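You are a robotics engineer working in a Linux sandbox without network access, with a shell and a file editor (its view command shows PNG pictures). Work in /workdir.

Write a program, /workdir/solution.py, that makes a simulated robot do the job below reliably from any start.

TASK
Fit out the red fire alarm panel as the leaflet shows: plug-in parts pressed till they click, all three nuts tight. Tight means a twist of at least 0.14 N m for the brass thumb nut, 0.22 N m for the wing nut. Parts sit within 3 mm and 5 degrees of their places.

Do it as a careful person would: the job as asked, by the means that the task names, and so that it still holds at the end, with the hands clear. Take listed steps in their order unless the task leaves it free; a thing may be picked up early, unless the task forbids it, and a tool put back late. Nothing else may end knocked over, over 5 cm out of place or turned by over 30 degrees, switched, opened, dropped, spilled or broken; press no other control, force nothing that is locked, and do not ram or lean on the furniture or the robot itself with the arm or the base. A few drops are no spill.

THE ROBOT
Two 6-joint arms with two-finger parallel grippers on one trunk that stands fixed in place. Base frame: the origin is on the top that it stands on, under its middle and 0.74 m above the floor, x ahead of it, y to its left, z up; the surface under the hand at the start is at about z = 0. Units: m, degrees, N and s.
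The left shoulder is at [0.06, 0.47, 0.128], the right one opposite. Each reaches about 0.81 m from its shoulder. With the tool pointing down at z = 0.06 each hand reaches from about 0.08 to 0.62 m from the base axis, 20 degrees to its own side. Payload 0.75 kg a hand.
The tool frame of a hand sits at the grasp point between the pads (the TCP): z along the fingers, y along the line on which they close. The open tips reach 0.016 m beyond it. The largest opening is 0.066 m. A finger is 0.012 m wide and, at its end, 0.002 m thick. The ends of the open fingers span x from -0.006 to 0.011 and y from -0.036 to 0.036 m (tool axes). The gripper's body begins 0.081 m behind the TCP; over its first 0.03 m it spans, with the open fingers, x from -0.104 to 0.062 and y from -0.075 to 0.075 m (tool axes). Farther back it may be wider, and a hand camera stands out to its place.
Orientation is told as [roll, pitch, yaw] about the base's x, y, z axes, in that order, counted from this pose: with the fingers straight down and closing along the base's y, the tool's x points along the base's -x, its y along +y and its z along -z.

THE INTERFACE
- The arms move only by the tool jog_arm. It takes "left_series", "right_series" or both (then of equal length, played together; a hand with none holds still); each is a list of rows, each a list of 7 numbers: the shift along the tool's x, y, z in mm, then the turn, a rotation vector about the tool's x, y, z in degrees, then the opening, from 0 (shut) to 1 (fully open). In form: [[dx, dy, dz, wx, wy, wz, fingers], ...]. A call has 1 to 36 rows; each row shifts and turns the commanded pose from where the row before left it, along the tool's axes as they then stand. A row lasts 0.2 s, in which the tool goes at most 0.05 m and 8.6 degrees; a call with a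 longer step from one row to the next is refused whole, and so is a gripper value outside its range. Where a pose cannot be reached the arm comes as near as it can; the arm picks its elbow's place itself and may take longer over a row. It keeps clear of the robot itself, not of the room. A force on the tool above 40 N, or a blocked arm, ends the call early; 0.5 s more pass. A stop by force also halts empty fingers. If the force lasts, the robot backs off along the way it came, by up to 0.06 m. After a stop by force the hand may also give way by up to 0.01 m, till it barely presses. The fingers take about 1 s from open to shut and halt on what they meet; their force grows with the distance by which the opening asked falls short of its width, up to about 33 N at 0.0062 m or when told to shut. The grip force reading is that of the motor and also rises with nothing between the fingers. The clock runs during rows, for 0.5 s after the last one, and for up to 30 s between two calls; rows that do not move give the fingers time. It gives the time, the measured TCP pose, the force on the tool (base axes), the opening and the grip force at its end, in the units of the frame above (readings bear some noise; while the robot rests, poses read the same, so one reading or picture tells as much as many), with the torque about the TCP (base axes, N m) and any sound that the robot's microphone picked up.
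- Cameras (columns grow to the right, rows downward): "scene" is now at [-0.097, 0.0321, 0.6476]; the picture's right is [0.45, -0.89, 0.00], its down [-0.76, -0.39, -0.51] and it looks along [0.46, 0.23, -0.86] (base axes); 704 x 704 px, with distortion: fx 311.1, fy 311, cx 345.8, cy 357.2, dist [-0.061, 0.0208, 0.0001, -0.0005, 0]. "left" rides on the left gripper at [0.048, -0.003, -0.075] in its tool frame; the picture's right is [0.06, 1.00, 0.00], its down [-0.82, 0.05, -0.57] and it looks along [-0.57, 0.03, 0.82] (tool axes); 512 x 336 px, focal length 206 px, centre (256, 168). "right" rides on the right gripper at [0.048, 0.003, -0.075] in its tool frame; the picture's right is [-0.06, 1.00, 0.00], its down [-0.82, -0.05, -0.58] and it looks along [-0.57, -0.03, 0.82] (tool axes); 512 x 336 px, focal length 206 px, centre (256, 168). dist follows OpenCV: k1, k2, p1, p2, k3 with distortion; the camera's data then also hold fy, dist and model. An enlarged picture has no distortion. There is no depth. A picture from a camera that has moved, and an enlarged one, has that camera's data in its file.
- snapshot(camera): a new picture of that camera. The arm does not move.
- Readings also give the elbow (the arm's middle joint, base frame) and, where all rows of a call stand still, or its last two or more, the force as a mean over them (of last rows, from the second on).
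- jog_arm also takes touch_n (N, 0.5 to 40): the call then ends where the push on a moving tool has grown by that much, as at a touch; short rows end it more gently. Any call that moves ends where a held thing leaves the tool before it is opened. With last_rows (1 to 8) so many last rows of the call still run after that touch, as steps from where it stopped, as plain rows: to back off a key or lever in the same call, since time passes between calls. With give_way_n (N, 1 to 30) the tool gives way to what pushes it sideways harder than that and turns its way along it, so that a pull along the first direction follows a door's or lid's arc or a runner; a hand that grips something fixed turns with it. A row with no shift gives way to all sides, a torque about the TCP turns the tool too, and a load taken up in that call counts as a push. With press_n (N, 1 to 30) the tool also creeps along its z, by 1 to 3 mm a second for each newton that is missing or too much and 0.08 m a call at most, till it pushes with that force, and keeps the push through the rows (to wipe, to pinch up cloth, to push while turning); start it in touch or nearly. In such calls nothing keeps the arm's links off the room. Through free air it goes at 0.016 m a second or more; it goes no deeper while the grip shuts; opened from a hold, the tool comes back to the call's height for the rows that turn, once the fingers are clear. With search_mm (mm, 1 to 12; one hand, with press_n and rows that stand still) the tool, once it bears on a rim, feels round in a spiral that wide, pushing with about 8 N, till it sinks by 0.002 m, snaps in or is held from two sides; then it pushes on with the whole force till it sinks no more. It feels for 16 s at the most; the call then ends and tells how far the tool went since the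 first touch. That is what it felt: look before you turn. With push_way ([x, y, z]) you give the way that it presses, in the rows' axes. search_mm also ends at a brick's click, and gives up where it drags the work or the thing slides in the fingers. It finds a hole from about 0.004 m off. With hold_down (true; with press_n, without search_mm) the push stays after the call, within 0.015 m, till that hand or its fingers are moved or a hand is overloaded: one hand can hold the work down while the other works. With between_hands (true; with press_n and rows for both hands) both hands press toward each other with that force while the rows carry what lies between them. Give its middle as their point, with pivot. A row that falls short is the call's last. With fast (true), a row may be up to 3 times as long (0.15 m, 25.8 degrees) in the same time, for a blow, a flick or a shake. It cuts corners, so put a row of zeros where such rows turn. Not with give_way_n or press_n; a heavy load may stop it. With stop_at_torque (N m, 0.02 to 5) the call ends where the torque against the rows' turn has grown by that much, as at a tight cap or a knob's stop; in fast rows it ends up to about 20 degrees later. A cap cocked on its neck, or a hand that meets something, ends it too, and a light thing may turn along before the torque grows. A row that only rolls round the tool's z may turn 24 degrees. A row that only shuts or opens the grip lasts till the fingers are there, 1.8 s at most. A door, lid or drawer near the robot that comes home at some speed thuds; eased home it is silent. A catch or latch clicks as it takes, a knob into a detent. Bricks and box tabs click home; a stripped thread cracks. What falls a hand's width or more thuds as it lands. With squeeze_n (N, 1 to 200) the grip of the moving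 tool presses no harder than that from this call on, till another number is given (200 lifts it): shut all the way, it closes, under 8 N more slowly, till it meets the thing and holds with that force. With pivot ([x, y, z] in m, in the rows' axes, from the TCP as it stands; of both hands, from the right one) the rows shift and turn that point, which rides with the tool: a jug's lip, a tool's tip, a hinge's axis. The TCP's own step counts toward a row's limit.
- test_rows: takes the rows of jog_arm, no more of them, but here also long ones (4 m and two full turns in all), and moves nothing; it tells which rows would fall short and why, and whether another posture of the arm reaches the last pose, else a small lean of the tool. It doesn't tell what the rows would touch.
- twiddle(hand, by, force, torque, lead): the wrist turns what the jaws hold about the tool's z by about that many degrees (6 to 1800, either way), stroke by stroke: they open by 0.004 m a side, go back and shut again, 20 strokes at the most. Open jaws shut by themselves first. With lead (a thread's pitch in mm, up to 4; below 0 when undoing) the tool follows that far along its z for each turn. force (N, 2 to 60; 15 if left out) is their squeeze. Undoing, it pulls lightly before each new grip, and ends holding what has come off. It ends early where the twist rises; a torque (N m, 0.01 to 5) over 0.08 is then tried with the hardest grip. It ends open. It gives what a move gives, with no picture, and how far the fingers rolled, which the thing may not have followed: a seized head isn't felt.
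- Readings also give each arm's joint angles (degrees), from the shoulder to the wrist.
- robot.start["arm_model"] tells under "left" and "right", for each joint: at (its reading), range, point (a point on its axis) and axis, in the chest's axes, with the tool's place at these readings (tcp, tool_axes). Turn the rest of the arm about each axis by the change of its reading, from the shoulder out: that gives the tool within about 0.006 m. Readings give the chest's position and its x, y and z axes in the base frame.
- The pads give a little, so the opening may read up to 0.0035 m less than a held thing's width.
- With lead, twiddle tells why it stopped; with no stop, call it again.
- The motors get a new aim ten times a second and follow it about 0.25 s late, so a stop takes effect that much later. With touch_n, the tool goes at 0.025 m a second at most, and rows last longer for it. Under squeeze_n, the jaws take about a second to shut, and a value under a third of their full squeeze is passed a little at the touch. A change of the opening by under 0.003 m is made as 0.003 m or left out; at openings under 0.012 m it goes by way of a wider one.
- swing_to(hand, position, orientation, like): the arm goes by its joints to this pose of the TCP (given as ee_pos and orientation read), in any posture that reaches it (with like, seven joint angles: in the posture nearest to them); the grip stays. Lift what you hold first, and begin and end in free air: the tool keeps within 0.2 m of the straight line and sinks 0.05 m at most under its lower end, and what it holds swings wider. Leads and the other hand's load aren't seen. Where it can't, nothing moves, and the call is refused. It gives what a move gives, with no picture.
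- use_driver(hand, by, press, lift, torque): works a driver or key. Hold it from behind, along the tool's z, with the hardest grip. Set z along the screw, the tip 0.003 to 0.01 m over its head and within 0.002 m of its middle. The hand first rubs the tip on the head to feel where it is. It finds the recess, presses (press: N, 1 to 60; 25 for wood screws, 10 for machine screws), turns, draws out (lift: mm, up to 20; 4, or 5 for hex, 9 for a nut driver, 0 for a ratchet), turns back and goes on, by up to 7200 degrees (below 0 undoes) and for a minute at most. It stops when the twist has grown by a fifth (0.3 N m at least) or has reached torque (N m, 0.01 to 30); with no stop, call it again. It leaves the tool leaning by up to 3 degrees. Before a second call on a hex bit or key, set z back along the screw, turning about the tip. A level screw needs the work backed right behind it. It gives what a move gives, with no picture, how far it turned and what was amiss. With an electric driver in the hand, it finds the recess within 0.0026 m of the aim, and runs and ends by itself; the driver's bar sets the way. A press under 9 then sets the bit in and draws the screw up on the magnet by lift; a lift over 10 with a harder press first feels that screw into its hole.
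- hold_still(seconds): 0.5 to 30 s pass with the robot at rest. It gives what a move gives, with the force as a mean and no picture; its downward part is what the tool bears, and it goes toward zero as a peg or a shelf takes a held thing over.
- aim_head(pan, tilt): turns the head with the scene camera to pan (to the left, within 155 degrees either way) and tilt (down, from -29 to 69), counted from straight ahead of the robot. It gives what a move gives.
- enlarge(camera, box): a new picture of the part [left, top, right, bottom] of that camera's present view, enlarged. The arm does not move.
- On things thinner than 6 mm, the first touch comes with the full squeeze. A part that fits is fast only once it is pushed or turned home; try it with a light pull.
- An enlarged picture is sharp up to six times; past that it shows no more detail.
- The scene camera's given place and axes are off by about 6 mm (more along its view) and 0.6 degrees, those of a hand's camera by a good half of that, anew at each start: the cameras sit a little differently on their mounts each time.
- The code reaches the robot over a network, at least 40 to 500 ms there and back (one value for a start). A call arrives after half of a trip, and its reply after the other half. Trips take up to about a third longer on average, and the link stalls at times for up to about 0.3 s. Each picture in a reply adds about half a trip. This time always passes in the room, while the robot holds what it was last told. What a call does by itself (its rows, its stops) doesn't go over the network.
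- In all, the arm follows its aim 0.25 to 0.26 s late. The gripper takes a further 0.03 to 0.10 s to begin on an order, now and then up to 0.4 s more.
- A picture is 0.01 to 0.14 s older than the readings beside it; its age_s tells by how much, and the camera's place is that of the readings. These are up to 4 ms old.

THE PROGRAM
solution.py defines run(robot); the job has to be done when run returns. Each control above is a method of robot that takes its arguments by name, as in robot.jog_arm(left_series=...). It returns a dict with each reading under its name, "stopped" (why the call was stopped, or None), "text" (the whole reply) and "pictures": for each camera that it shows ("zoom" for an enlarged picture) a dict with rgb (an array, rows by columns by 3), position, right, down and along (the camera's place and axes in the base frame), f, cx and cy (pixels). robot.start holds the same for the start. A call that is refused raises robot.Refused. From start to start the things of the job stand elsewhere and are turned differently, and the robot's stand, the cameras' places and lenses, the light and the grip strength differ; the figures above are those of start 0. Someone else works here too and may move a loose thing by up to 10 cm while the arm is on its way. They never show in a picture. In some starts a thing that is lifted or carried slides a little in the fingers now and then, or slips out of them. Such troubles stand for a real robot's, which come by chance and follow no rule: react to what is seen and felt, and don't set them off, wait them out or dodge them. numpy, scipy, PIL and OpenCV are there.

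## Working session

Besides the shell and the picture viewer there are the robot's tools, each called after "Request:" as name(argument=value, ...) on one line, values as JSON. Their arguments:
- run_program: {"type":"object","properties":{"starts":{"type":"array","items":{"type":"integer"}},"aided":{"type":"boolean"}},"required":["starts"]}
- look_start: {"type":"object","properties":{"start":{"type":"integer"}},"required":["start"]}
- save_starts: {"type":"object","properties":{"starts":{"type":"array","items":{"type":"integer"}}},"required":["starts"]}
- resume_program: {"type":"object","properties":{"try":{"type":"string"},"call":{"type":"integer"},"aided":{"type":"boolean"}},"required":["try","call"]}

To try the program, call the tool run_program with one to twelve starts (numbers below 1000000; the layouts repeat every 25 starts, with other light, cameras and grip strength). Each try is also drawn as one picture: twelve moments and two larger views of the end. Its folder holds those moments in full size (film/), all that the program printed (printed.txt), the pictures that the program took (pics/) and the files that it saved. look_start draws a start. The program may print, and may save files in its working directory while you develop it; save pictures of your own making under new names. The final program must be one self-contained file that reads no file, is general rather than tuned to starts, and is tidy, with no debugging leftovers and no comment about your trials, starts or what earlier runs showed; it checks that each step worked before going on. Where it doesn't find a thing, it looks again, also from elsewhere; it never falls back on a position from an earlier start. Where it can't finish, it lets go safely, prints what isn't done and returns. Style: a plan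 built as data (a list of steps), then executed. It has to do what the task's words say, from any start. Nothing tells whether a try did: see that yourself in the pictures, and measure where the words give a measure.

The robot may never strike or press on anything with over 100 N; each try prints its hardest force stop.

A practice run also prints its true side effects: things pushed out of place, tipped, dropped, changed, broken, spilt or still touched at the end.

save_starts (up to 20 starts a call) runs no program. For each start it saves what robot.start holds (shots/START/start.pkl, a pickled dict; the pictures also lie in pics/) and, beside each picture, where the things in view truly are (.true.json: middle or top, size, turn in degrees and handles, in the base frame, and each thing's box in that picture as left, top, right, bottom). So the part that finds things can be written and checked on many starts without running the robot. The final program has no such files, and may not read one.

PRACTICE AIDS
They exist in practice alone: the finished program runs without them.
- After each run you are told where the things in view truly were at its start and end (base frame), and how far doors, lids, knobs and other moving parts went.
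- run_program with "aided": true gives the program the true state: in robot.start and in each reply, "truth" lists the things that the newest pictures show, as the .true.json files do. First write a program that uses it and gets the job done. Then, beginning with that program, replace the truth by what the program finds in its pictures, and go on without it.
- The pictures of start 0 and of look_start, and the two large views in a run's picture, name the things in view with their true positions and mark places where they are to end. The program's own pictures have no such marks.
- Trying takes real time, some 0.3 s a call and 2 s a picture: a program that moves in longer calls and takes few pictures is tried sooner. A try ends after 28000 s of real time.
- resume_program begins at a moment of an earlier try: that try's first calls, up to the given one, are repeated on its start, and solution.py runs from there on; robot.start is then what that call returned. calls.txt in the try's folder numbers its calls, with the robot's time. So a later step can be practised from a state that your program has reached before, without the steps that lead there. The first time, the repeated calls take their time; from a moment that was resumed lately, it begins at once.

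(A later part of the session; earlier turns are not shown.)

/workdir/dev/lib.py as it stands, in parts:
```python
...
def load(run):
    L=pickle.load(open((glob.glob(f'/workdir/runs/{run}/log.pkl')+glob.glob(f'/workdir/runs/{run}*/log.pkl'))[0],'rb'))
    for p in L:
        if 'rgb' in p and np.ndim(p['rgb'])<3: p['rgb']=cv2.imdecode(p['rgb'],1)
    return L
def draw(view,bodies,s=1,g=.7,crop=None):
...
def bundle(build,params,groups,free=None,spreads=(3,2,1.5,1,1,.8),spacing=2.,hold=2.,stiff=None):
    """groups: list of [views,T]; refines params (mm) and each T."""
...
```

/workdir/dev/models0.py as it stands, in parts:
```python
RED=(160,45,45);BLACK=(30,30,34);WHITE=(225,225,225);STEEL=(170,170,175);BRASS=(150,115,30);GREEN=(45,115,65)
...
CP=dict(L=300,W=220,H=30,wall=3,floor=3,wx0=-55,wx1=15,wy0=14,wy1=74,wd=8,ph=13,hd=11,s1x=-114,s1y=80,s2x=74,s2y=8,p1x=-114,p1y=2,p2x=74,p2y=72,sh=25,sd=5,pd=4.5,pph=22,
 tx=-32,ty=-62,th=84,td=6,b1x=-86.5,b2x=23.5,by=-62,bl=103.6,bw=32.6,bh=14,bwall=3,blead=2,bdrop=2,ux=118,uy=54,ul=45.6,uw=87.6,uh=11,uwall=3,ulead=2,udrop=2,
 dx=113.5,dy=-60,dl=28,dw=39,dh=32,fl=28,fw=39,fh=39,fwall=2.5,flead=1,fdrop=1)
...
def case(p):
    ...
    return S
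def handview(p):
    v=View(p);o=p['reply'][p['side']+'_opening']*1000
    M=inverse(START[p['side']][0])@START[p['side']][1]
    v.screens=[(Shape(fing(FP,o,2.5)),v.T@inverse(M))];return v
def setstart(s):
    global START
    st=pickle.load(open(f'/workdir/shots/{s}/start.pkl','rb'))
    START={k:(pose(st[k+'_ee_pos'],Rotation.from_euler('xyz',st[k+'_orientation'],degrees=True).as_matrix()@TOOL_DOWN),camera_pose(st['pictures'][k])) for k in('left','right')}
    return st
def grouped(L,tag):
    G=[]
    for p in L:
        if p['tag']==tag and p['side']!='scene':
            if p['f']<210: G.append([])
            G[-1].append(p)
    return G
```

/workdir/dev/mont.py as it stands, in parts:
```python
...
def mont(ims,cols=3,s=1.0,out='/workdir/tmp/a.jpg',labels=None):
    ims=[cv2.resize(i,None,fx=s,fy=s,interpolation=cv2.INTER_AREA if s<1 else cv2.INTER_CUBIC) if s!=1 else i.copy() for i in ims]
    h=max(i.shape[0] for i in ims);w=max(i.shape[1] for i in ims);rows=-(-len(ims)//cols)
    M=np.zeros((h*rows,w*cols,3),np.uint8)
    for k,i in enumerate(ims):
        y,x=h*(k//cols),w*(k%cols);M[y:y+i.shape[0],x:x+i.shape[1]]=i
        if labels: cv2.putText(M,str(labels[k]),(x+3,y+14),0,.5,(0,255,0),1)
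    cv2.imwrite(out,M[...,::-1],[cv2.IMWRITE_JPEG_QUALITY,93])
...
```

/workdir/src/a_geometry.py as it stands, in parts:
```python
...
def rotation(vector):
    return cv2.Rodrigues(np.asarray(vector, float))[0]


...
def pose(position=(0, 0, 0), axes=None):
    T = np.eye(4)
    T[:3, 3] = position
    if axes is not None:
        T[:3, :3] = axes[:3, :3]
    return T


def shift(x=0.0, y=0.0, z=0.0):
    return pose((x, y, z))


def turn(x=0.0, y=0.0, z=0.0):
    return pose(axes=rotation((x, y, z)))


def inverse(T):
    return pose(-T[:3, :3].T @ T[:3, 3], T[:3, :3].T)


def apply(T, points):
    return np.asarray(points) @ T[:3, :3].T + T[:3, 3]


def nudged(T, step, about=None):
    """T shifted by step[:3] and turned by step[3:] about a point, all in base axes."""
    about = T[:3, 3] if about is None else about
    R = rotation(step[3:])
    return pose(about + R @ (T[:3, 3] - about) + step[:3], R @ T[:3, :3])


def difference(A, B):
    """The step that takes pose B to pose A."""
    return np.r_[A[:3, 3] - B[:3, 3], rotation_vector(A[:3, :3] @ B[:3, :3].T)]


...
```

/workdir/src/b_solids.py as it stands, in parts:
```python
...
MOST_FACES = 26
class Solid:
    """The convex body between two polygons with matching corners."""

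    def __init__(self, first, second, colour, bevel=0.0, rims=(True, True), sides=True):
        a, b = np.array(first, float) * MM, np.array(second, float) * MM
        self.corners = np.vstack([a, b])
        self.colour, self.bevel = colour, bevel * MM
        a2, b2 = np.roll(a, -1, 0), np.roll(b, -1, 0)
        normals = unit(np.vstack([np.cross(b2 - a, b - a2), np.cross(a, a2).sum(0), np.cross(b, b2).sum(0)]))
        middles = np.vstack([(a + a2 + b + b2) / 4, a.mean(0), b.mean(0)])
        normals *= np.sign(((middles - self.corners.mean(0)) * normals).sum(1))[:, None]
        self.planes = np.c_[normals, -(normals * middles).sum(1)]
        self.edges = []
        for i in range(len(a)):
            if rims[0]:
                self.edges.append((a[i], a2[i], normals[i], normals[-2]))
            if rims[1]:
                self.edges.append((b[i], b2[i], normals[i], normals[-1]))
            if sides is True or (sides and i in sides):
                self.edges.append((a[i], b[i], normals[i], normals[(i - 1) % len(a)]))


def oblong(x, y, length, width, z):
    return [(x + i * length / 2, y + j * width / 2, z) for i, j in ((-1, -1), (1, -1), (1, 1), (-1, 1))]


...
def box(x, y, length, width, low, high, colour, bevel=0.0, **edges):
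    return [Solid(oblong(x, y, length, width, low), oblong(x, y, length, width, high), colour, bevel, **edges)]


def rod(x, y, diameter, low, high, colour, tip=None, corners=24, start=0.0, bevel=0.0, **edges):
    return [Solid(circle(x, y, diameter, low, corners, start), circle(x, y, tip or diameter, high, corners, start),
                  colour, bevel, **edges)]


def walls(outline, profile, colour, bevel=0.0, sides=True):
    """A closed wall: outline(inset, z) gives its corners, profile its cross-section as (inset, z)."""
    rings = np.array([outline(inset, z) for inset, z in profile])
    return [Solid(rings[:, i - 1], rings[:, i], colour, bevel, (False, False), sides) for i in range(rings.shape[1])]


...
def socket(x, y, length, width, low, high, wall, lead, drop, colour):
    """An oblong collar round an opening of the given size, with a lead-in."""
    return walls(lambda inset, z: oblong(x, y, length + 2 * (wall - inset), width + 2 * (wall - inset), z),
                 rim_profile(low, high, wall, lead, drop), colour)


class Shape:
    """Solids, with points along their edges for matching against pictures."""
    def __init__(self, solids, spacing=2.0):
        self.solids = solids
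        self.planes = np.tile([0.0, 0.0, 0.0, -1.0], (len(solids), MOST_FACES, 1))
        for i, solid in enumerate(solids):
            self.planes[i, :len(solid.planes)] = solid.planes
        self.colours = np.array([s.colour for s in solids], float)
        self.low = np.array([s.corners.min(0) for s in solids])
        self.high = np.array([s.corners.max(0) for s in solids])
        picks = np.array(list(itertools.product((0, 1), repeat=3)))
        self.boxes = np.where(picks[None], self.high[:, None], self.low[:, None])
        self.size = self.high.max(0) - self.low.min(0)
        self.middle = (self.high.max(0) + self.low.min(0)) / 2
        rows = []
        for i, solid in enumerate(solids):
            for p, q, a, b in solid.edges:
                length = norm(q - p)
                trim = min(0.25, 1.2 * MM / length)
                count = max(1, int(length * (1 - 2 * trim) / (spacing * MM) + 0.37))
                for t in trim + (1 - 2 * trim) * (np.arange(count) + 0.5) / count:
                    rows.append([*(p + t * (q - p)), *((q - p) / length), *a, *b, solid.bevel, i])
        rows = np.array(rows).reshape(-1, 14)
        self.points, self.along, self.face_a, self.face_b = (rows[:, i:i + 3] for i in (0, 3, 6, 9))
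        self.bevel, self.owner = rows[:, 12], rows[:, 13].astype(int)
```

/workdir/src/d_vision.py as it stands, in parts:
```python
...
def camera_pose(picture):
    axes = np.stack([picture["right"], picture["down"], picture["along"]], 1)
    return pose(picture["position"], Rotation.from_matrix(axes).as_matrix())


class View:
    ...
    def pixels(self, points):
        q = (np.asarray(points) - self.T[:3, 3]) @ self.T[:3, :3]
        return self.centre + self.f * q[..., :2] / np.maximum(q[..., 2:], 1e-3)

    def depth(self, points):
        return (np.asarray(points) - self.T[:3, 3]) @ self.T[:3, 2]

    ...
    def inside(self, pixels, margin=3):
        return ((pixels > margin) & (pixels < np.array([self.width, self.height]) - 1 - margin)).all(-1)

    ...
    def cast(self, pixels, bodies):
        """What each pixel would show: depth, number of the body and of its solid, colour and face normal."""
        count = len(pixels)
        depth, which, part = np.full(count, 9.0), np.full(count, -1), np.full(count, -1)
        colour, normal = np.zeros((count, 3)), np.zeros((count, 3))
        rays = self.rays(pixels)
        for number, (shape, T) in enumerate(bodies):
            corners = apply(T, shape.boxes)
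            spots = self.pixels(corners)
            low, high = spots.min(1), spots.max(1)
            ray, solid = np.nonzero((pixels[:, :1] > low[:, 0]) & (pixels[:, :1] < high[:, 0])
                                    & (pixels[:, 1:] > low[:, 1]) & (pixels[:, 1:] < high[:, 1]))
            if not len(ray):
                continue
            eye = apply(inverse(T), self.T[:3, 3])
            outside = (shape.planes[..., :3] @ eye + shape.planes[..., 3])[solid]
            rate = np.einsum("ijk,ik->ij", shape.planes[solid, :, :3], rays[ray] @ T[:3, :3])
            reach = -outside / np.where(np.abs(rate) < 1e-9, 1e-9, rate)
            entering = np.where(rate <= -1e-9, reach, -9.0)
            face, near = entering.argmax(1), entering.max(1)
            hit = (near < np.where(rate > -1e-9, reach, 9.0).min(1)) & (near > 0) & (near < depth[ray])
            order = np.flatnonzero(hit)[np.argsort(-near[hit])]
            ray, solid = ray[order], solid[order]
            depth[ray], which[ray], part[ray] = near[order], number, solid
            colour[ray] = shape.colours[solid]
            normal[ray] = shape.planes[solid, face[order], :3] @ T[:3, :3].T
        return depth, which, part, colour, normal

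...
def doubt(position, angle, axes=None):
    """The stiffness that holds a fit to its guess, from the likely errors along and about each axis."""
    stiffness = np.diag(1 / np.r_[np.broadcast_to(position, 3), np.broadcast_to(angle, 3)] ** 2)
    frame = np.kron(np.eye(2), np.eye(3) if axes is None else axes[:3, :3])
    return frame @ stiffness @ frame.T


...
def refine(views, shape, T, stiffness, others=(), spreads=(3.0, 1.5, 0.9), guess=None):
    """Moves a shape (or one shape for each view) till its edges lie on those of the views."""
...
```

View /workdir/tmp/a.jpg

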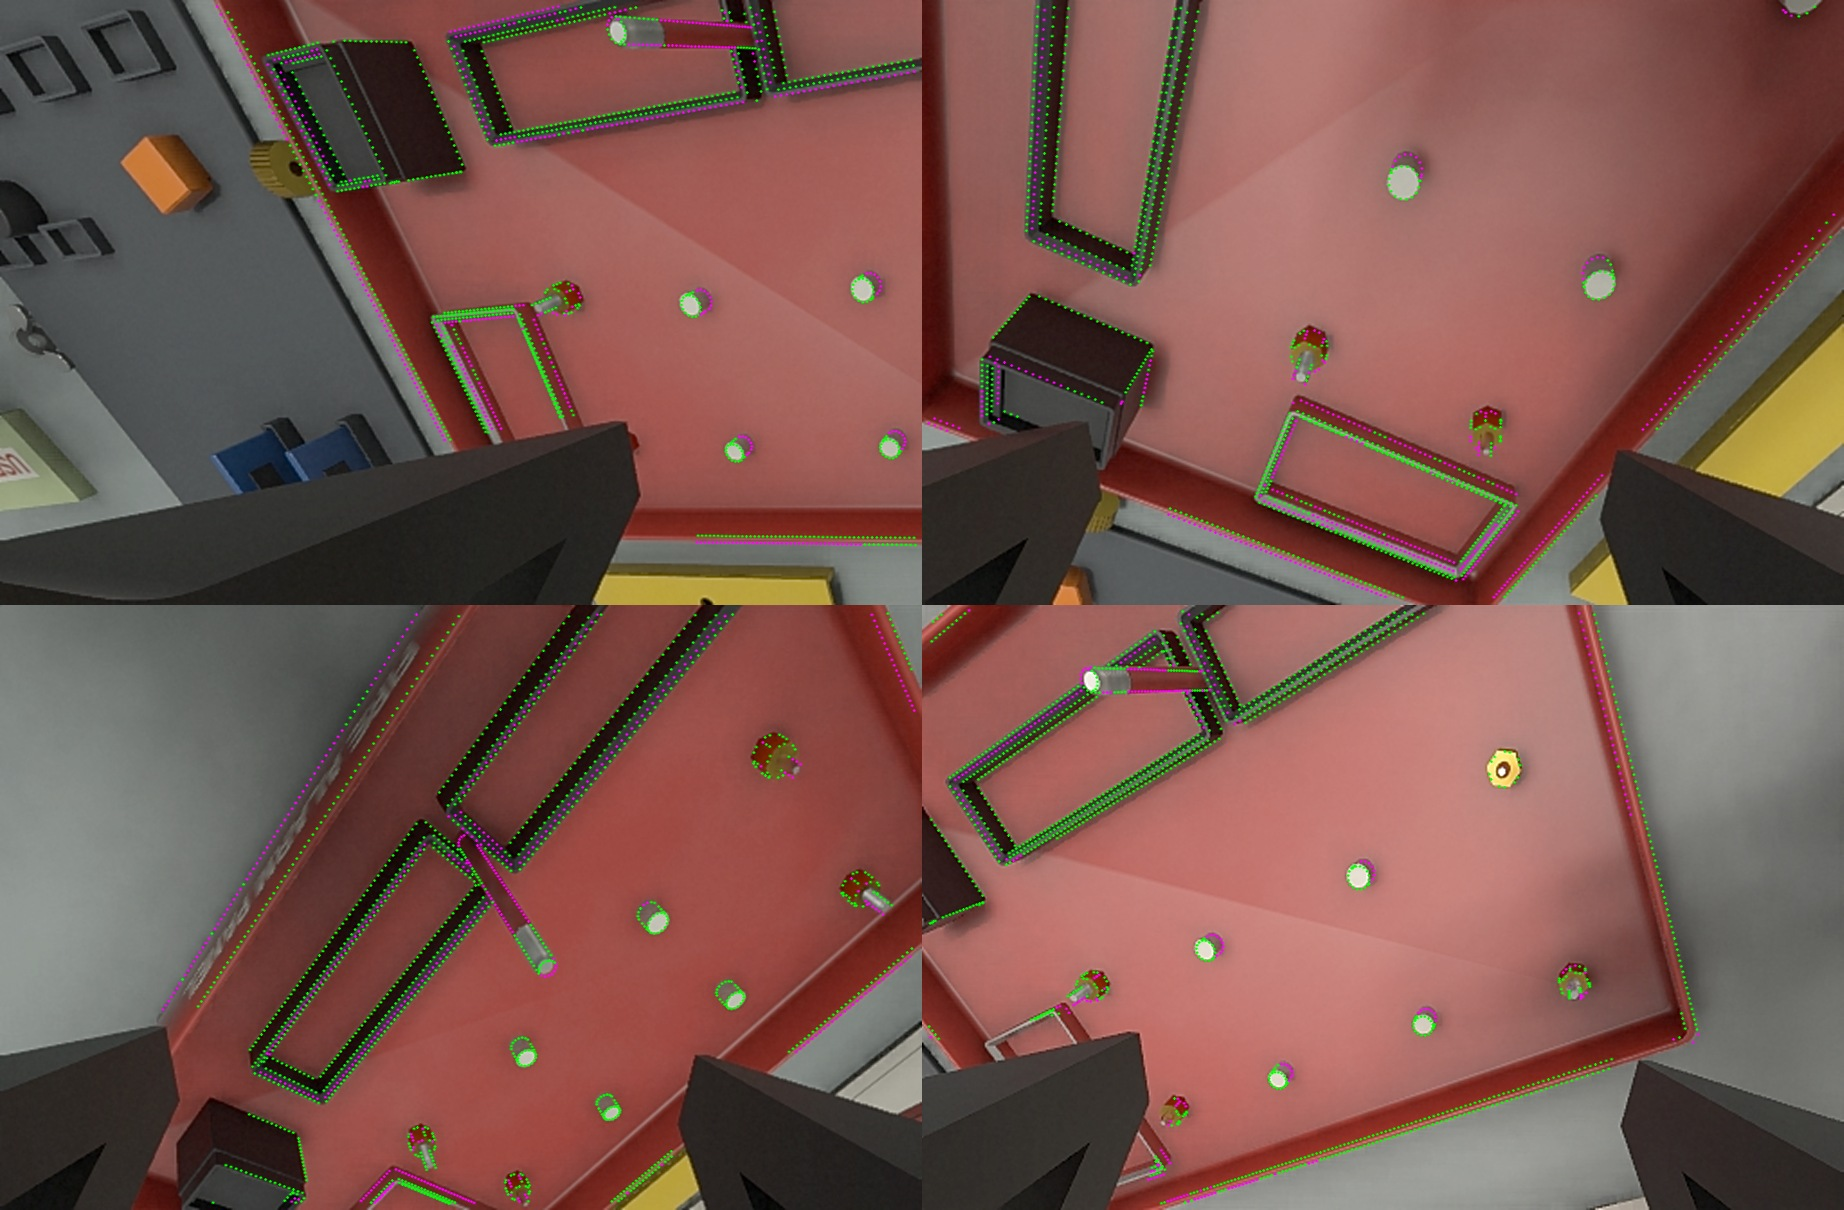

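```bash
cd /workdir; cat > tmp/t2.py <<'E'
exec(open('/workdir/dev/lib.py').read());exec(open('/workdir/dev/models0.py').read())
from scipy.optimize import least_squares
P,D=pickle.load(open('tmp/case2.pkl','rb'))
def chain(side):
    s=1 if side=='left' else -1
    S=np.array([.06,.47*s,.128]);E=S+[.06,0,.3];W=E+[0,0,.3]
    E=S+np.array([.06,0,.3])
    return S,E,W,s
def fk(side,q,frames=False):
    s=1 if side=='left' else -1
    q=np.radians(q)
    T=pose((.06,.47*s,.128))@turn(z=-s*q[0]);F=[(T[:3,3].copy(),-s*T[:3,2])]
    F.append((T[:3,3].copy(),T[:3,1].copy()));T=T@turn(y=q[1])@shift(.06,0,.3)
    F.append((T[:3,3].copy(),T[:3,1].copy()));T=T@turn(y=q[2])@shift(0,0,.3)
    F.append((T[:3,3].copy(),-s*T[:3,2]));T=T@turn(z=-s*q[3])
    F.append((T[:3,3].copy(),T[:3,1].copy()));T=T@turn(y=q[4])
    F.append((T[:3,3].copy(),s*T[:3,2]));T=T@turn(z=s*q[5])@shift(0,0,.1997)
    return (T,F) if frames else T
if __name__=='__main__':
  for side in('left','right'):
    for T,s,m in [d for d in D if d[2]['side']==side][:3]:
        q=np.delete(m['q'],2);print(side,q,difference(fk(side,q),m['read'])*np.r_[[1000]*3,[1/DEG]*3])
E
python3 tmp/t2.py
```

```text
left [63.7 22.7 61.2 -7.6 83.9 25.3] [  0.349  -0.365  -0.069  10.728  -6.582 -49.125]
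left [ 56.8  37.9  47.9   2.1  99.3 -35.9] [ 0.592  0.033 -0.038  5.669 -3.936 71.501]
left [ 80.1  19.8  74.2 -21.2  82.2  25. ] [ -0.15   -0.29   -0.091  18.276  -0.435 -46.524]
right [53.7 23.3 75.5  7.  64.4 17.5] [  0.291   0.356   0.155  -2.919 -10.42   33.349]
right [ 54.   28.5  50.8   2.6 100.4 -43.2] [  0.487   0.105  -0.083  -2.918   2.589 -86.365]
right [ 61.3  33.5  44.4   0.  104.7   3.6] [ 0.059  0.477 -0.659  0.091  0.364  7.188]
```

```bash
cd /workdir; sed -i 's/F.append((T\[:3,3\].copy(),s\*T\[:3,2\]));T=T@turn(z=s\*q\[5\])/F.append((T[:3,3].copy(),-s*T[:3,2]));T=T@turn(z=-s*q[5])/' tmp/t2.py; cat >> tmp/t2.py <<'E'
  # constant fit of the chain
  def res(x):
    out=[]
    for T,s,m in D:
        sd=1 if m['side']=='left' else -1;q=np.radians(np.delete(m['q'],2))
        A=pose((.06+x[0],(.47+x[1])*sd,.128+x[2]))@turn(z=-sd*q[0])@turn(y=q[1])@shift(.06+x[3],0,.3+x[4])@turn(y=q[2])@shift(x[7],0,.3+x[5])@turn(z=-sd*q[3])@turn(y=q[4])@turn(z=-sd*q[5])@shift(x[8],0,.1997+x[6])
        out.append(difference(A,m['read'])*np.r_[[1000]*3,[1/DEG]*3])
    return np.ravel(out)
  r=least_squares(res,np.zeros(9));print(r.x*1000,r.fun.reshape(-1,6).std(0))
E
python3 tmp/t2.py
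```

```text
left [63.7 22.7 61.2 -7.6 83.9 25.3] [ 0.349 -0.365 -0.069  0.032  0.019 -0.111]
left [ 56.8  37.9  47.9   2.1  99.3 -35.9] [ 0.592  0.033 -0.038 -0.006 -0.009  0.034]
left [ 80.1  19.8  74.2 -21.2  82.2  25. ] [-0.15  -0.29  -0.091  0.023 -0.007  0.024]
right [53.7 23.3 75.5  7.  64.4 17.5] [0.291 0.356 0.155 0.009 0.036 0.077]
right [ 54.   28.5  50.8   2.6 100.4 -43.2] [ 0.487  0.105 -0.083 -0.018 -0.052 -0.054]
right [ 61.3  33.5  44.4   0.  104.7   3.6] [ 0.059  0.477 -0.659 -0.061  0.082 -0.005]
[ 0.002  0.023  0.09  -0.256  0.003 -0.126 -0.047  0.087 -0.088] [0.275 0.196 0.299 0.064 0.049 0.072]
```

```bash
cd /workdir; cat > tmp/t3.py <<'E'
src=open('/workdir/tmp/t2.py').read().split("if __name__")[0];exec(src)
import json
U=np.r_[[1000]*3,[1/DEG]*3]
def grav(side,q,m=(.9,.5,.9),c=-.09):
    T,F=fk(side,q,True);S,E,W=F[1][0],F[2][0],F[4][0]
    pts=[((S+E)/2,m[0],1),((E+W)/2,m[1],2),(T[:3,3]+c*T[:3,2],m[2],5)]
    return np.array([sum(np.cross(p-F[j][0],[0,0,-9.81*w])@F[j][1] for p,w,last in pts if j<=last) for j in range(6)])
for s in (5,6):
  tr=[t for t in json.load(open(f'shots/{s}/pics/000_scene.true.json'))['things'] if t['name']=='red panel case'][0];print(s,tr['centre'],tr['yaw'])
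  for side in('left','right'):
    d=[x for x in D if x[1]==s and x[2]['side']==side]
    Q=np.array([np.delete(m['q'],2) for T,_,m in d]);G=np.array([grav(side,q) for q in Q]);mv=np.sign(np.diff(Q,axis=0,prepend=Q[:1]))
    M0=inverse(d[0][2]['read'])@camera_pose(d[0][2])
    obs=[inverse(T@shift(z=0))@camera_pose(m) for T,_,m in d]
    for o in obs: o[:3,3]/=1.0045
    C0=pose((*tr['centre'][:2],0))@turn(z=tr['yaw']*DEG)
    def res(x,use):
        C=nudged(C0,np.r_[x[0],x[1],x[2],0,0,0]*1e-3);M=M0@pose(x[3:6]*1e-3,rotation(x[6:9]*DEG));out=[]
        for (T,_,m),q,g,o,v in zip(d,Q,G,obs,mv):
            dq=x[9:15]+use[0]*x[15:21]*g+use[1]*x[21:27]*np.tanh(g/.05)+use[2]*x[27:33]*v+use[3]*x[33:39]*(q-Q.mean(0))/100
            A=fk(side,q+dq)@inverse(fk(side,q))@m['read']
            out.append(difference(C@o@inverse(M),A)*U*[1,1,1,3,3,3])
        return np.r_[np.ravel(out),x[:3]*.3,x[3:6]*.1,x[6:]*.05]
    for use in ((0,0,0,0),(1,0,0,0),(1,1,0,0),(1,1,1,0),(1,1,1,1)):
        r=least_squares(res,np.zeros(39),args=(use,),loss='soft_l1');e=r.fun[:6*len(d)].reshape(-1,6)/[1,1,1,3,3,3]
        print(side,use,'rms',e.std(0).round(2),'med',np.median(abs(e),0).round(2))
        if use in((1,1,1,1),(1,1,0,0)): print('   case',r.x[:3].round(1),'mount',r.x[3:9].round(1),'off',r.x[9:15].round(2),'\n   flex',r.x[15:21].round(2),'lash',r.x[21:27].round(2),'move',r.x[27:33].round(2),'gain',r.x[33:39].round(2))
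E
python3 tmp/t3.py
```

```text
5 [0.343, -0.008, 0.042] -90.0
left (0, 0, 0, 0) rms [1.22 1.7  1.5  0.53 0.33 0.13] med [0.69 0.98 0.98 0.24 0.22 0.06]
left (1, 0, 0, 0) rms [1.21 1.69 1.47 0.5  0.33 0.14] med [0.73 0.92 0.93 0.14 0.2  0.06]
left (1, 1, 0, 0) rms [1.21 1.69 1.48 0.5  0.33 0.13] med [0.7  0.89 0.93 0.13 0.19 0.06]
   case [-3.4 -1.5 -5.1] mount [ 0.1 -0.6  6.2  0.1  2.5 -3.6] off [-0.06  0.37  0.08  0.81  0.41 -0.32] 
   flex [ 0.   -0.05 -0.18  0.46  0.79  0.  ] lash [-0.    0.37  0.08  0.03 -0.02  0.  ] move [0. 0. 0. 0. 0. 0.] gain [0. 0. 0. 0. 0. 0.]
left (1, 1, 1, 0) rms [1.17 1.74 1.42 0.5  0.33 0.14] med [0.64 0.86 0.8  0.16 0.19 0.08]
left (1, 1, 1, 1) rms [1.17 1.69 1.36 0.51 0.33 0.14] med [0.72 0.69 0.53 0.17 0.2  0.11]
   case [-4.1  0.2 -3. ] mount [ 0.3 -0.6  6.2  0.1  2.3 -3.3] off [-0.11 -2.04  2.02  0.79  0.57  0.  ] 
   flex [ 0.    0.62 -1.2   1.84  0.76 -0.  ] lash [-0.   -2.04  2.02 -0.   -0.01  0.  ] move [-0.02 -0.08 -0.05 -0.01 -0.03 -0.09] gain [ 0.68 -4.41  0.2   2.3  -0.75  0.12]
right (0, 0, 0, 0) rms [1.22 1.11 1.27 0.43 0.45 0.1 ] med [0.58 0.56 0.6  0.23 0.18 0.05]
right (1, 0, 0, 0) rms [1.23 1.11 1.26 0.43 0.46 0.09] med [0.59 0.54 0.62 0.25 0.17 0.05]
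right (1, 1, 0, 0) rms [1.22 1.12 1.26 0.42 0.46 0.09] med [0.62 0.55 0.62 0.25 0.17 0.05]
   case [-2.5  4.3 -0.6] mount [ 1.6 -1.7 -2.5  0.6 -1.8  2.5] off [-0.92 -0.13  0.17  3.67 -0.96  2.35] 
   flex [-0.    0.02  0.14 -0.13 -0.31 -0.  ] lash [ 0.   -0.13  0.17  0.02 -0.03  0.  ] move [0. 0. 0. 0. 0. 0.] gain [0. 0. 0. 0. 0. 0.]
right (1, 1, 1, 0) rms [1.19 1.09 1.26 0.42 0.45 0.09] med [0.69 0.51 0.64 0.21 0.21 0.06]
right (1, 1, 1, 1) rms [1.18 1.01 1.24 0.42 0.45 0.1 ] med [0.63 0.43 0.57 0.22 0.21 0.07]
   case [-3.3  2.3  0.6] mount [ 1.9 -2.9 -0.4  0.6 -1.9  2.6] off [-0.96 -0.31  0.13  3.89 -0.56  2.14] 
   flex [ 0.   -0.02  0.24 -2.52 -0.7  -0.  ] lash [-0.   -0.31  0.13  0.04 -0.    0.  ] move [0.05 0.01 0.05 0.08 0.08 0.02] gain [ 1.15  0.4  -0.61 -3.81 -1.19  0.01]
6 [0.35, -0.02, 0.042] -90.0
left (0, 0, 0, 0) rms [0.75 0.83 1.17 0.31 0.23 0.13] med [0.51 0.43 0.77 0.12 0.15 0.09]
left (1, 0, 0, 0) rms [0.76 0.84 1.02 0.32 0.21 0.13] med [0.51 0.38 0.48 0.16 0.14 0.06]
left (1, 1, 0, 0) rms [0.75 0.84 1.01 0.32 0.22 0.13] med [0.51 0.37 0.48 0.16 0.16 0.06]
   case [-11.5   1.6  -3.5] mount [ 1.4  0.3 -0.5 -0.1 -1.3  1.6] off [ 0.23  0.43  1.25 -0.47  2.34  1.92] 
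   flex [-0.   -0.04 -0.64  0.49  0.79 -0.  ] lash [-0.    0.43  1.25 -0.04  0.01  0.  ] move [0. 0. 0. 0. 0. 0.] gain [0. 0. 0. 0. 0. 0.]
left (1, 1, 1, 0) rms [0.76 0.86 0.96 0.32 0.21 0.13] med [0.48 0.32 0.45 0.17 0.13 0.06]
left (1, 1, 1, 1) rms [0.64 0.79 0.93 0.3  0.22 0.14] med [0.44 0.38 0.48 0.18 0.18 0.05]
   case [-12.5   4.2  -1.9] mount [ 1.  -0.8  1.1 -0.1 -1.   1.3] off [ 0.16  2.06 -0.34 -0.45  2.96  1.48] 
   flex [-0.   -0.63  0.39  0.84 -0.69 -0.  ] lash [ 0.    2.06 -0.34 -0.06 -0.05  0.  ] move [-0.   -0.02 -0.05  0.02 -0.01 -0.06] gain [ 1.29  4.64 -0.49  0.52 -1.43  0.1 ]
right (0, 0, 0, 0) rms [1.22 0.84 1.14 0.3  0.39 0.12] med [0.8  0.56 0.67 0.18 0.22 0.06]
right (1, 0, 0, 0) rms [1.23 0.84 1.11 0.29 0.38 0.12] med [0.82 0.54 0.79 0.19 0.24 0.08]
right (1, 1, 0, 0) rms [1.22 0.84 1.11 0.29 0.39 0.12] med [0.8  0.54 0.77 0.19 0.24 0.08]
   case [-0.8  1.5 -0.5] mount [ 0.3 -1.6  7.4  0.2 -1.   1.8] off [ 1.03  0.02 -0.82 -1.94 -1.   -3.59] 
   flex [-0.    0.04  0.39  0.18 -0.45 -0.  ] lash [ 0.    0.02 -0.82  0.04  0.06  0.  ] move [0. 0. 0. 0. 0. 0.] gain [0. 0. 0. 0. 0. 0.]
right (1, 1, 1, 0) rms [1.22 0.82 1.1  0.28 0.38 0.12] med [0.74 0.54 0.6  0.16 0.22 0.07]
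right (1, 1, 1, 1) rms [1.22 0.83 1.1  0.27 0.37 0.12] med [0.7  0.5  0.66 0.17 0.25 0.07]
   case [-0.1  2.  -1.7] mount [ 0.  -1.2  6.8  0.3 -0.8  1.5] off [ 0.97  0.01 -0.55 -1.99 -1.47 -3.31] 
   flex [-0.    0.08  0.24  0.65  0.78  0.  ] lash [ 0.    0.01 -0.55  0.02  0.03  0.  ] move [ 0.03 -0.04  0.01  0.04  0.02  0.03] gain [-0.48 -0.3   0.28  0.49  1.45  0.03]
```

```bash
cd /workdir; cat > tmp/t4.py <<'E'
exec(open('/workdir/dev/lib.py').read());exec(open('/workdir/dev/models0.py').read())
P,D=pickle.load(open('tmp/case2.pkl','rb'))
groups=[];k=0
for s in (5,6):
    setstart(s);L=load(f'006_start{s}')
    for G in grouped(L,'case'):
        groups.append([[handview(p) for p in G],D[k][0]]);k+=1
def best(Pt,n=6,m=25):
    c=[]
    for vs,T in groups:
        for v in vs:
            p=apply(T,np.array(Pt)*MM);u=v.pixels(p)
            if v.inside(u,m) and (v.cast(np.array([u,u+[25,25],u+[-25,25]]),v.screens)[1]<0).all(): c.append((v.f/v.depth(p),v,T,u))
    c.sort(key=lambda x:-x[0]);return c[:n]
if __name__=='__main__':
  sh=Shape(case(P),1.5);ims=[]
  for Pt in ((100,12,14),(114,-60,38),(-32,-62,78),(74,8,22),(74,72,20)):
    for sc,v,T,u in best(Pt,4):
        im=cv2.getRectSubPix((255*(v.rgb/255)**.7).astype('u1'),(110,90),tuple(map(float,u)));ims.append(cv2.resize(im,None,fx=3.5,fy=3.5,interpolation=cv2.INTER_CUBIC))
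  mont(ims,4)
E
python3 tmp/t4.py
```

```text
(no output)
```

View /workdir/tmp/a.jpg

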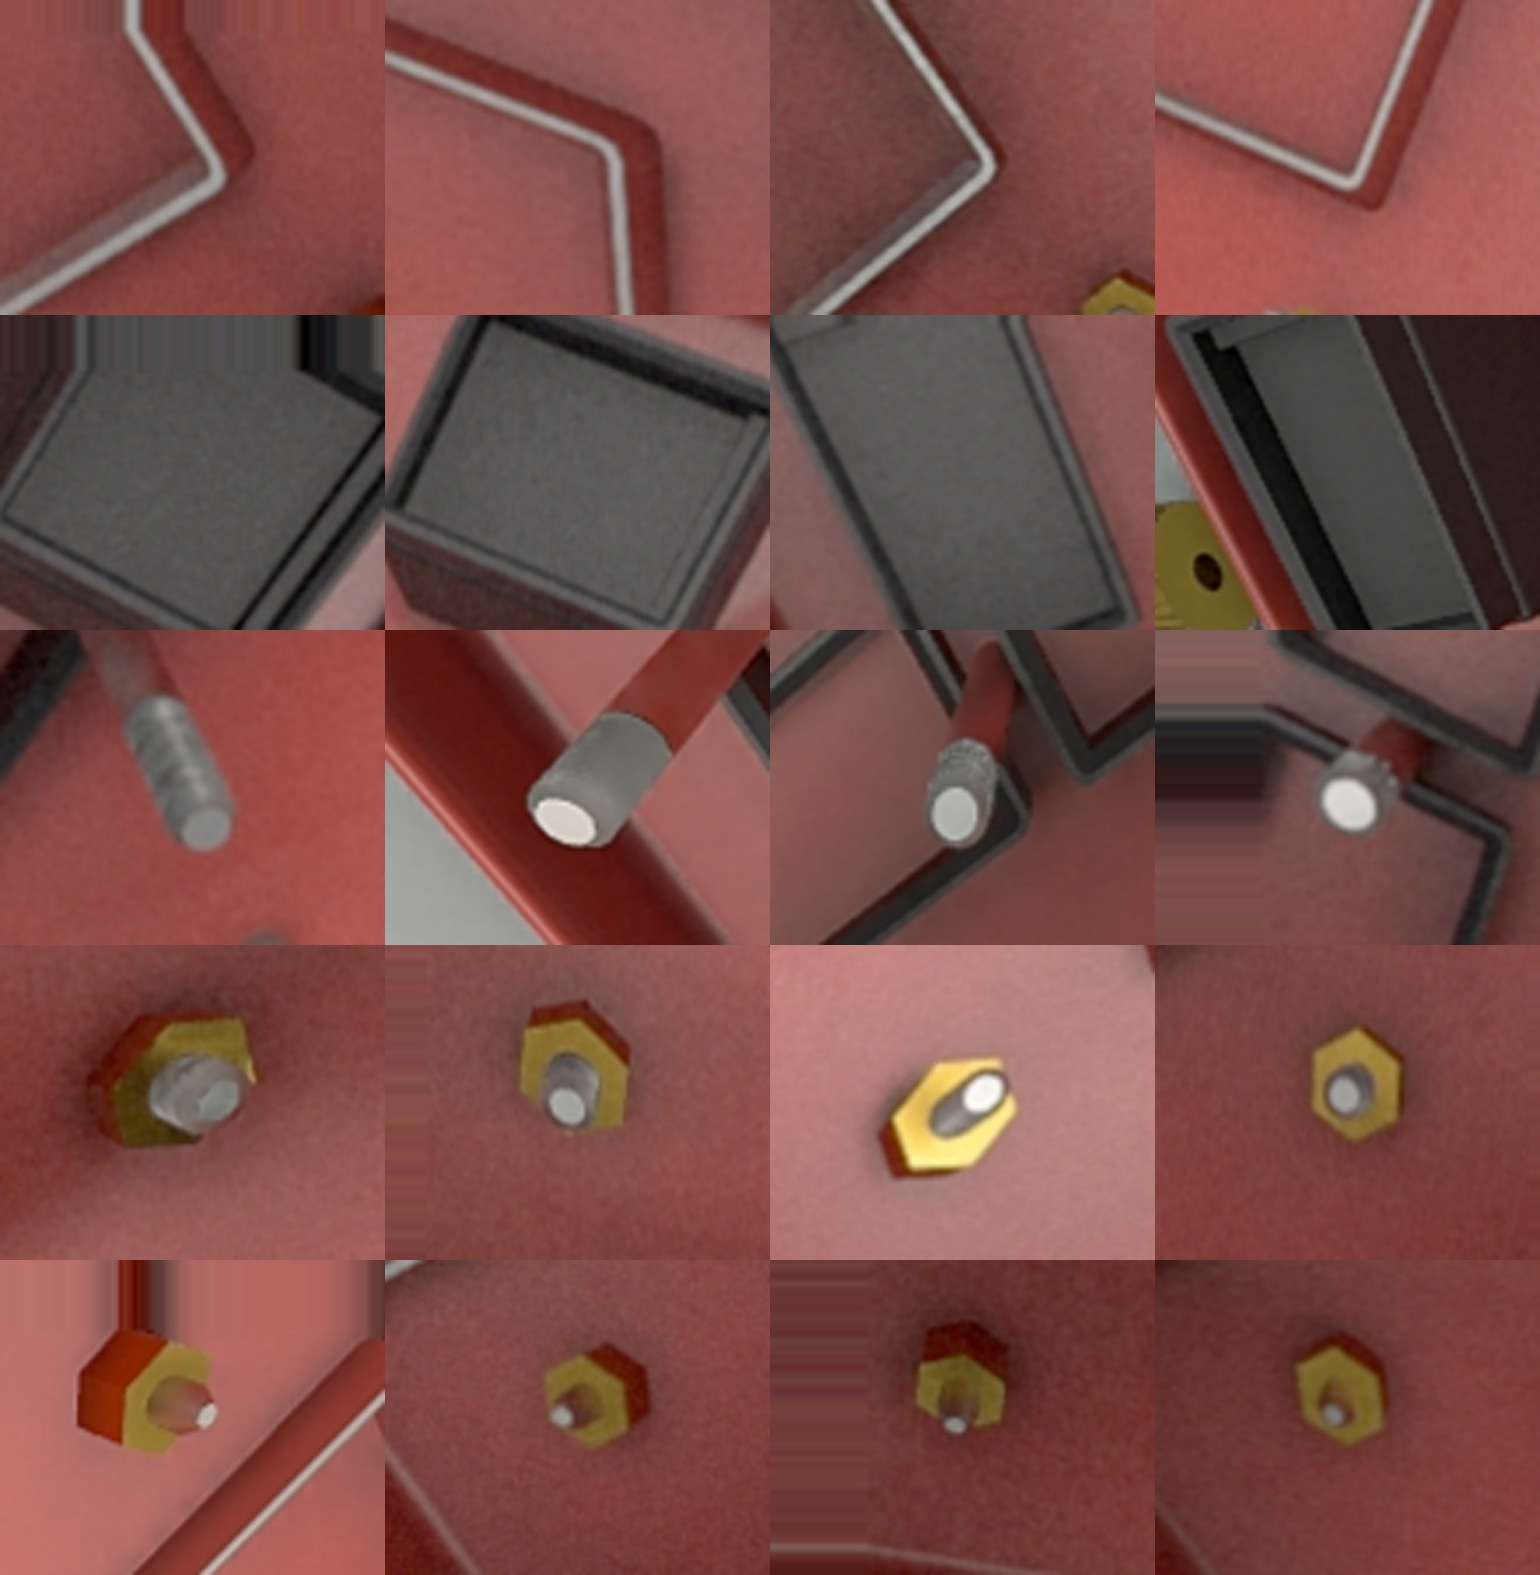

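```bash
cd /workdir; python3 - <<'E'
import re
s=open('src/b_solids.py').read()
s=s.replace('''    """The convex body between two polygons with matching corners."""
''','''    """The convex body between two polygons with matching corners; its colour may be a pair (sides, top)."""
''')
s=s.replace("        self.colour, self.bevel = colour, bevel * MM\n","        self.bevel = bevel * MM\n")
s=s.replace("        self.edges = []\n","        sides_colour, top_colour = np.broadcast_to(colour, (2, 3))\n        self.colours = np.where(normals[:, 2:] > 0.9, top_colour, sides_colour)\n        self.edges = []\n")
s=s.replace("""        for i, solid in enumerate(solids):
            self.planes[i, :len(solid.planes)] = solid.planes
        self.colours = np.array([s.colour for s in solids], float)
""","""        self.colours = np.zeros((len(solids), MOST_FACES, 3))
        for i, solid in enumerate(solids):
            self.planes[i, :len(solid.planes)] = solid.planes
            self.colours[i, :len(solid.planes)] = solid.colours
""")
open('src/b_solids.py','w').write(s)
s=open('src/d_vision.py').read()
s=s.replace("colour[ray] = shape.colours[solid]","colour[ray] = shape.colours[solid, face[order]]")
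open('src/d_vision.py','w').write(s)
s=open('dev/models0.py').read()
a=s.index('CP=dict');b=s.index('def handview')
s=s[:a]+'''CP=dict(L=300,W=220,H=28,wall=3,floor=5,foot=1,wx0=-55,wx1=15,wy0=14,wy1=74,wd=8,ph=13.6,hd=11.4,s1x=-114,s1y=80,s2x=74,s2y=8,p1x=-114,p1y=3.5,p2x=74,p2y=72,sh=27,sd=5,std=3.2,pd=5,ptd=2,pph=25,
 tx=-32,ty=-62,th=84,td=6,ttd=4.4,b1x=-87,b2x=23,by=-62,bl=103.3,bw=32.3,bh=15,bwall=3,ux=119,uy=54,ul=44,uw=86,uh=14,uwall=2,
 dx=114,dy=-60,dl=28,dw=39.5,dh=34.4,fl=26.4,fw=39,fh=39.6,fwall=2)
def sock(x,y,l,w,lo,hi,wall,lead,drop,c): return socket(x,y,l-2*wall,w-2*wall,lo,hi,wall,lead,drop,c)
def collar(x,y,l,w,lo,hi,wall,c,bevel=0,sides=True): return walls(lambda i,z:oblong(x,y,l-2*i,w-2*i,z),[(0,lo),(0,hi),(wall,hi),(wall,lo)],c,bevel,sides)
MIRROR=(120,35,30);PINK=(170,85,85)
def case(p):
    g=type('o',(),p);f=g.floor
    S=collar(0,0,g.L,g.W,g.foot,g.H,g.wall,RED,1.2,(0,1,2))+box(0,0,g.L-4,g.W-4,g.foot,f,PINK,rims=(False,False),sides=False)
    for x in(g.wx0,g.wx1):
        for y in(g.wy0,g.wy1): S+=rod(x,y,g.wd,f,g.ph,((130,110,110),WHITE),corners=16,rims=(False,True),sides=False)
    for x,y,d,t,h,c in((g.s1x,g.s1y,g.sd,g.std,g.sh,1),(g.s2x,g.s2y,g.sd,g.std,g.sh,1),(g.p1x,g.p1y,g.pd,g.ptd,g.pph,4),(g.p2x,g.p2y,g.pd,g.ptd,g.pph,4)):
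        S+=rod(x,y,g.hd,f,g.ph,((90,25,10),BRASS),corners=6,start=np.pi/6,rims=(False,True),sides=False)+rod(x,y,d,g.ph,h-c,(110,100,100),corners=16,rims=(False,False),sides=c==1)+rod(x,y,d,h-c,h,((110,100,100),WHITE),tip=t,corners=8,rims=(False,True),sides=False)
    S+=rod(g.tx,g.ty,5.4,f,g.th-14,MIRROR,corners=16,rims=(False,False),sides=False)+rod(g.tx,g.ty,g.td,g.th-14,g.th-1,(110,110,110),corners=16,rims=(False,False))+rod(g.tx,g.ty,g.td,g.th-1,g.th,((110,110,110),WHITE),tip=g.ttd,corners=12,rims=(False,True),sides=False)
    for x in(g.b1x,g.b2x): S+=collar(x,g.by,g.bl,g.bw,f,g.bh,g.bwall,((20,18,18),(55,55,55)))
    S+=collar(g.ux,g.uy,g.ul,g.uw,f,g.uh,g.uwall,((140,65,62),(170,170,170)),0,(1,2))
    S+=box(g.dx,g.dy,g.dl,g.dw,f,g.dh,((30,20,20),(65,65,65)))+collar(g.dx,g.dy,g.fl,g.fw,g.dh,g.fh,g.fwall,((25,22,22),(65,65,65)))
    return S
'''+s[b:]
open('dev/models0.py','w').write(s)
E
cat > tmp/t5.py <<'E'
exec(open('/workdir/tmp/t4.py').read().split('if __name__')[0])
P=dict(CP)
t=time.time()
bundle(case,P,groups,'sh pph ux uy ul uw uh foot H'.split(),spreads=(4,3,2),spacing=3.,hold=3.)
fixed='L th'.split()
bundle(case,P,groups,[k for k in P if k not in fixed],spreads=(1.5,1,.8,.8),spacing=2.,hold=1.)
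print(time.time()-t)
sh=Shape(case(P),2.)
fits=[refine(g[0],sh,g[1],doubt(.05,.3),spreads=(1,.8)) for g in groups]
print(np.array([f.score for f in fits]).round(2))
pickle.dump((P,[(f.T,d[1],d[2],f.stiffness) for f,d in zip(fits,D)]),open('tmp/case3.pkl','wb'))
mont([draw(groups[i][0][j],[(sh,groups[i][1])],1.8) for i,j in ((3,1),(4,1),(2,1),(60,1))],2)
E
python3 tmp/t5.py
```

```text
sh=25.02(0.12) pph=22.55(0.12) ux=118.05 uy=52.19 ul=45.35 uw=87.44(0.08) uh=13.88(0.08) foot=12.54(0.23) H=29.06
W=219.76 H=29.35 wall=2.27 floor=5.00(1.00) foot=12.58(0.14) wx0=-55.10 wx1=15.04 wy0=13.11 wy1=73.15 wd=8.21 ph=16.10 hd=11.26 s1x=-114.20 s1y=79.09 s2x=74.14 s2y=7.13 p1x=-114.11 p1y=2.95 p2x=74.09 p2y=71.06 sh=27.03(0.10) sd=4.73 std=3.31 pd=5.00(1.00) ptd=2.42 pph=24.21(0.10) tx=-32.19 ty=-62.09 td=5.98 ttd=4.22 b1x=-87.28 b2x=23.19 by=-61.99 bl=103.10 bw=32.02 bh=15.73 bwall=3.01 ux=118.11 uy=51.96 ul=46.27 uw=88.16 uh=15.62 uwall=3.81 dx=112.94 dy=-60.04 dl=27.28 dw=39.58 dh=35.02(0.08) fl=24.61 fw=38.15 fh=41.23 fwall=0.05
60.10977530479431
[0.69 0.65 0.59 0.59 0.67 0.67 0.66 0.66 0.6  0.63 0.68 0.62 0.6  0.66 0.7  0.67 0.66 0.7  0.62 0.61 0.69 0.62 0.65 0.67 0.69 0.63 0.65 0.63 0.66 0.6  0.59 0.66 0.62 0.63 0.67 0.55 0.59 0.59 0.67
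 0.59 0.64 0.62 0.67 0.57 0.61 0.54 0.64 0.61 0.64 0.66 0.66 0.66 0.7  0.61 0.59 0.69 0.67 0.7  0.69 0.65 0.61 0.61 0.68 0.7  0.65 0.67 0.71 0.64 0.61 0.66 0.6  0.65 0.68 0.7  0.65 0.67 0.61 0.67
 0.63 0.6  0.63 0.67 0.57 0.61 0.6  0.64 0.58 0.61 0.62 0.64 0.58 0.61 0.57 0.63 0.58 0.61 0.66 0.68 0.69 0.52 0.56 0.59 0.67 0.6 ]
```

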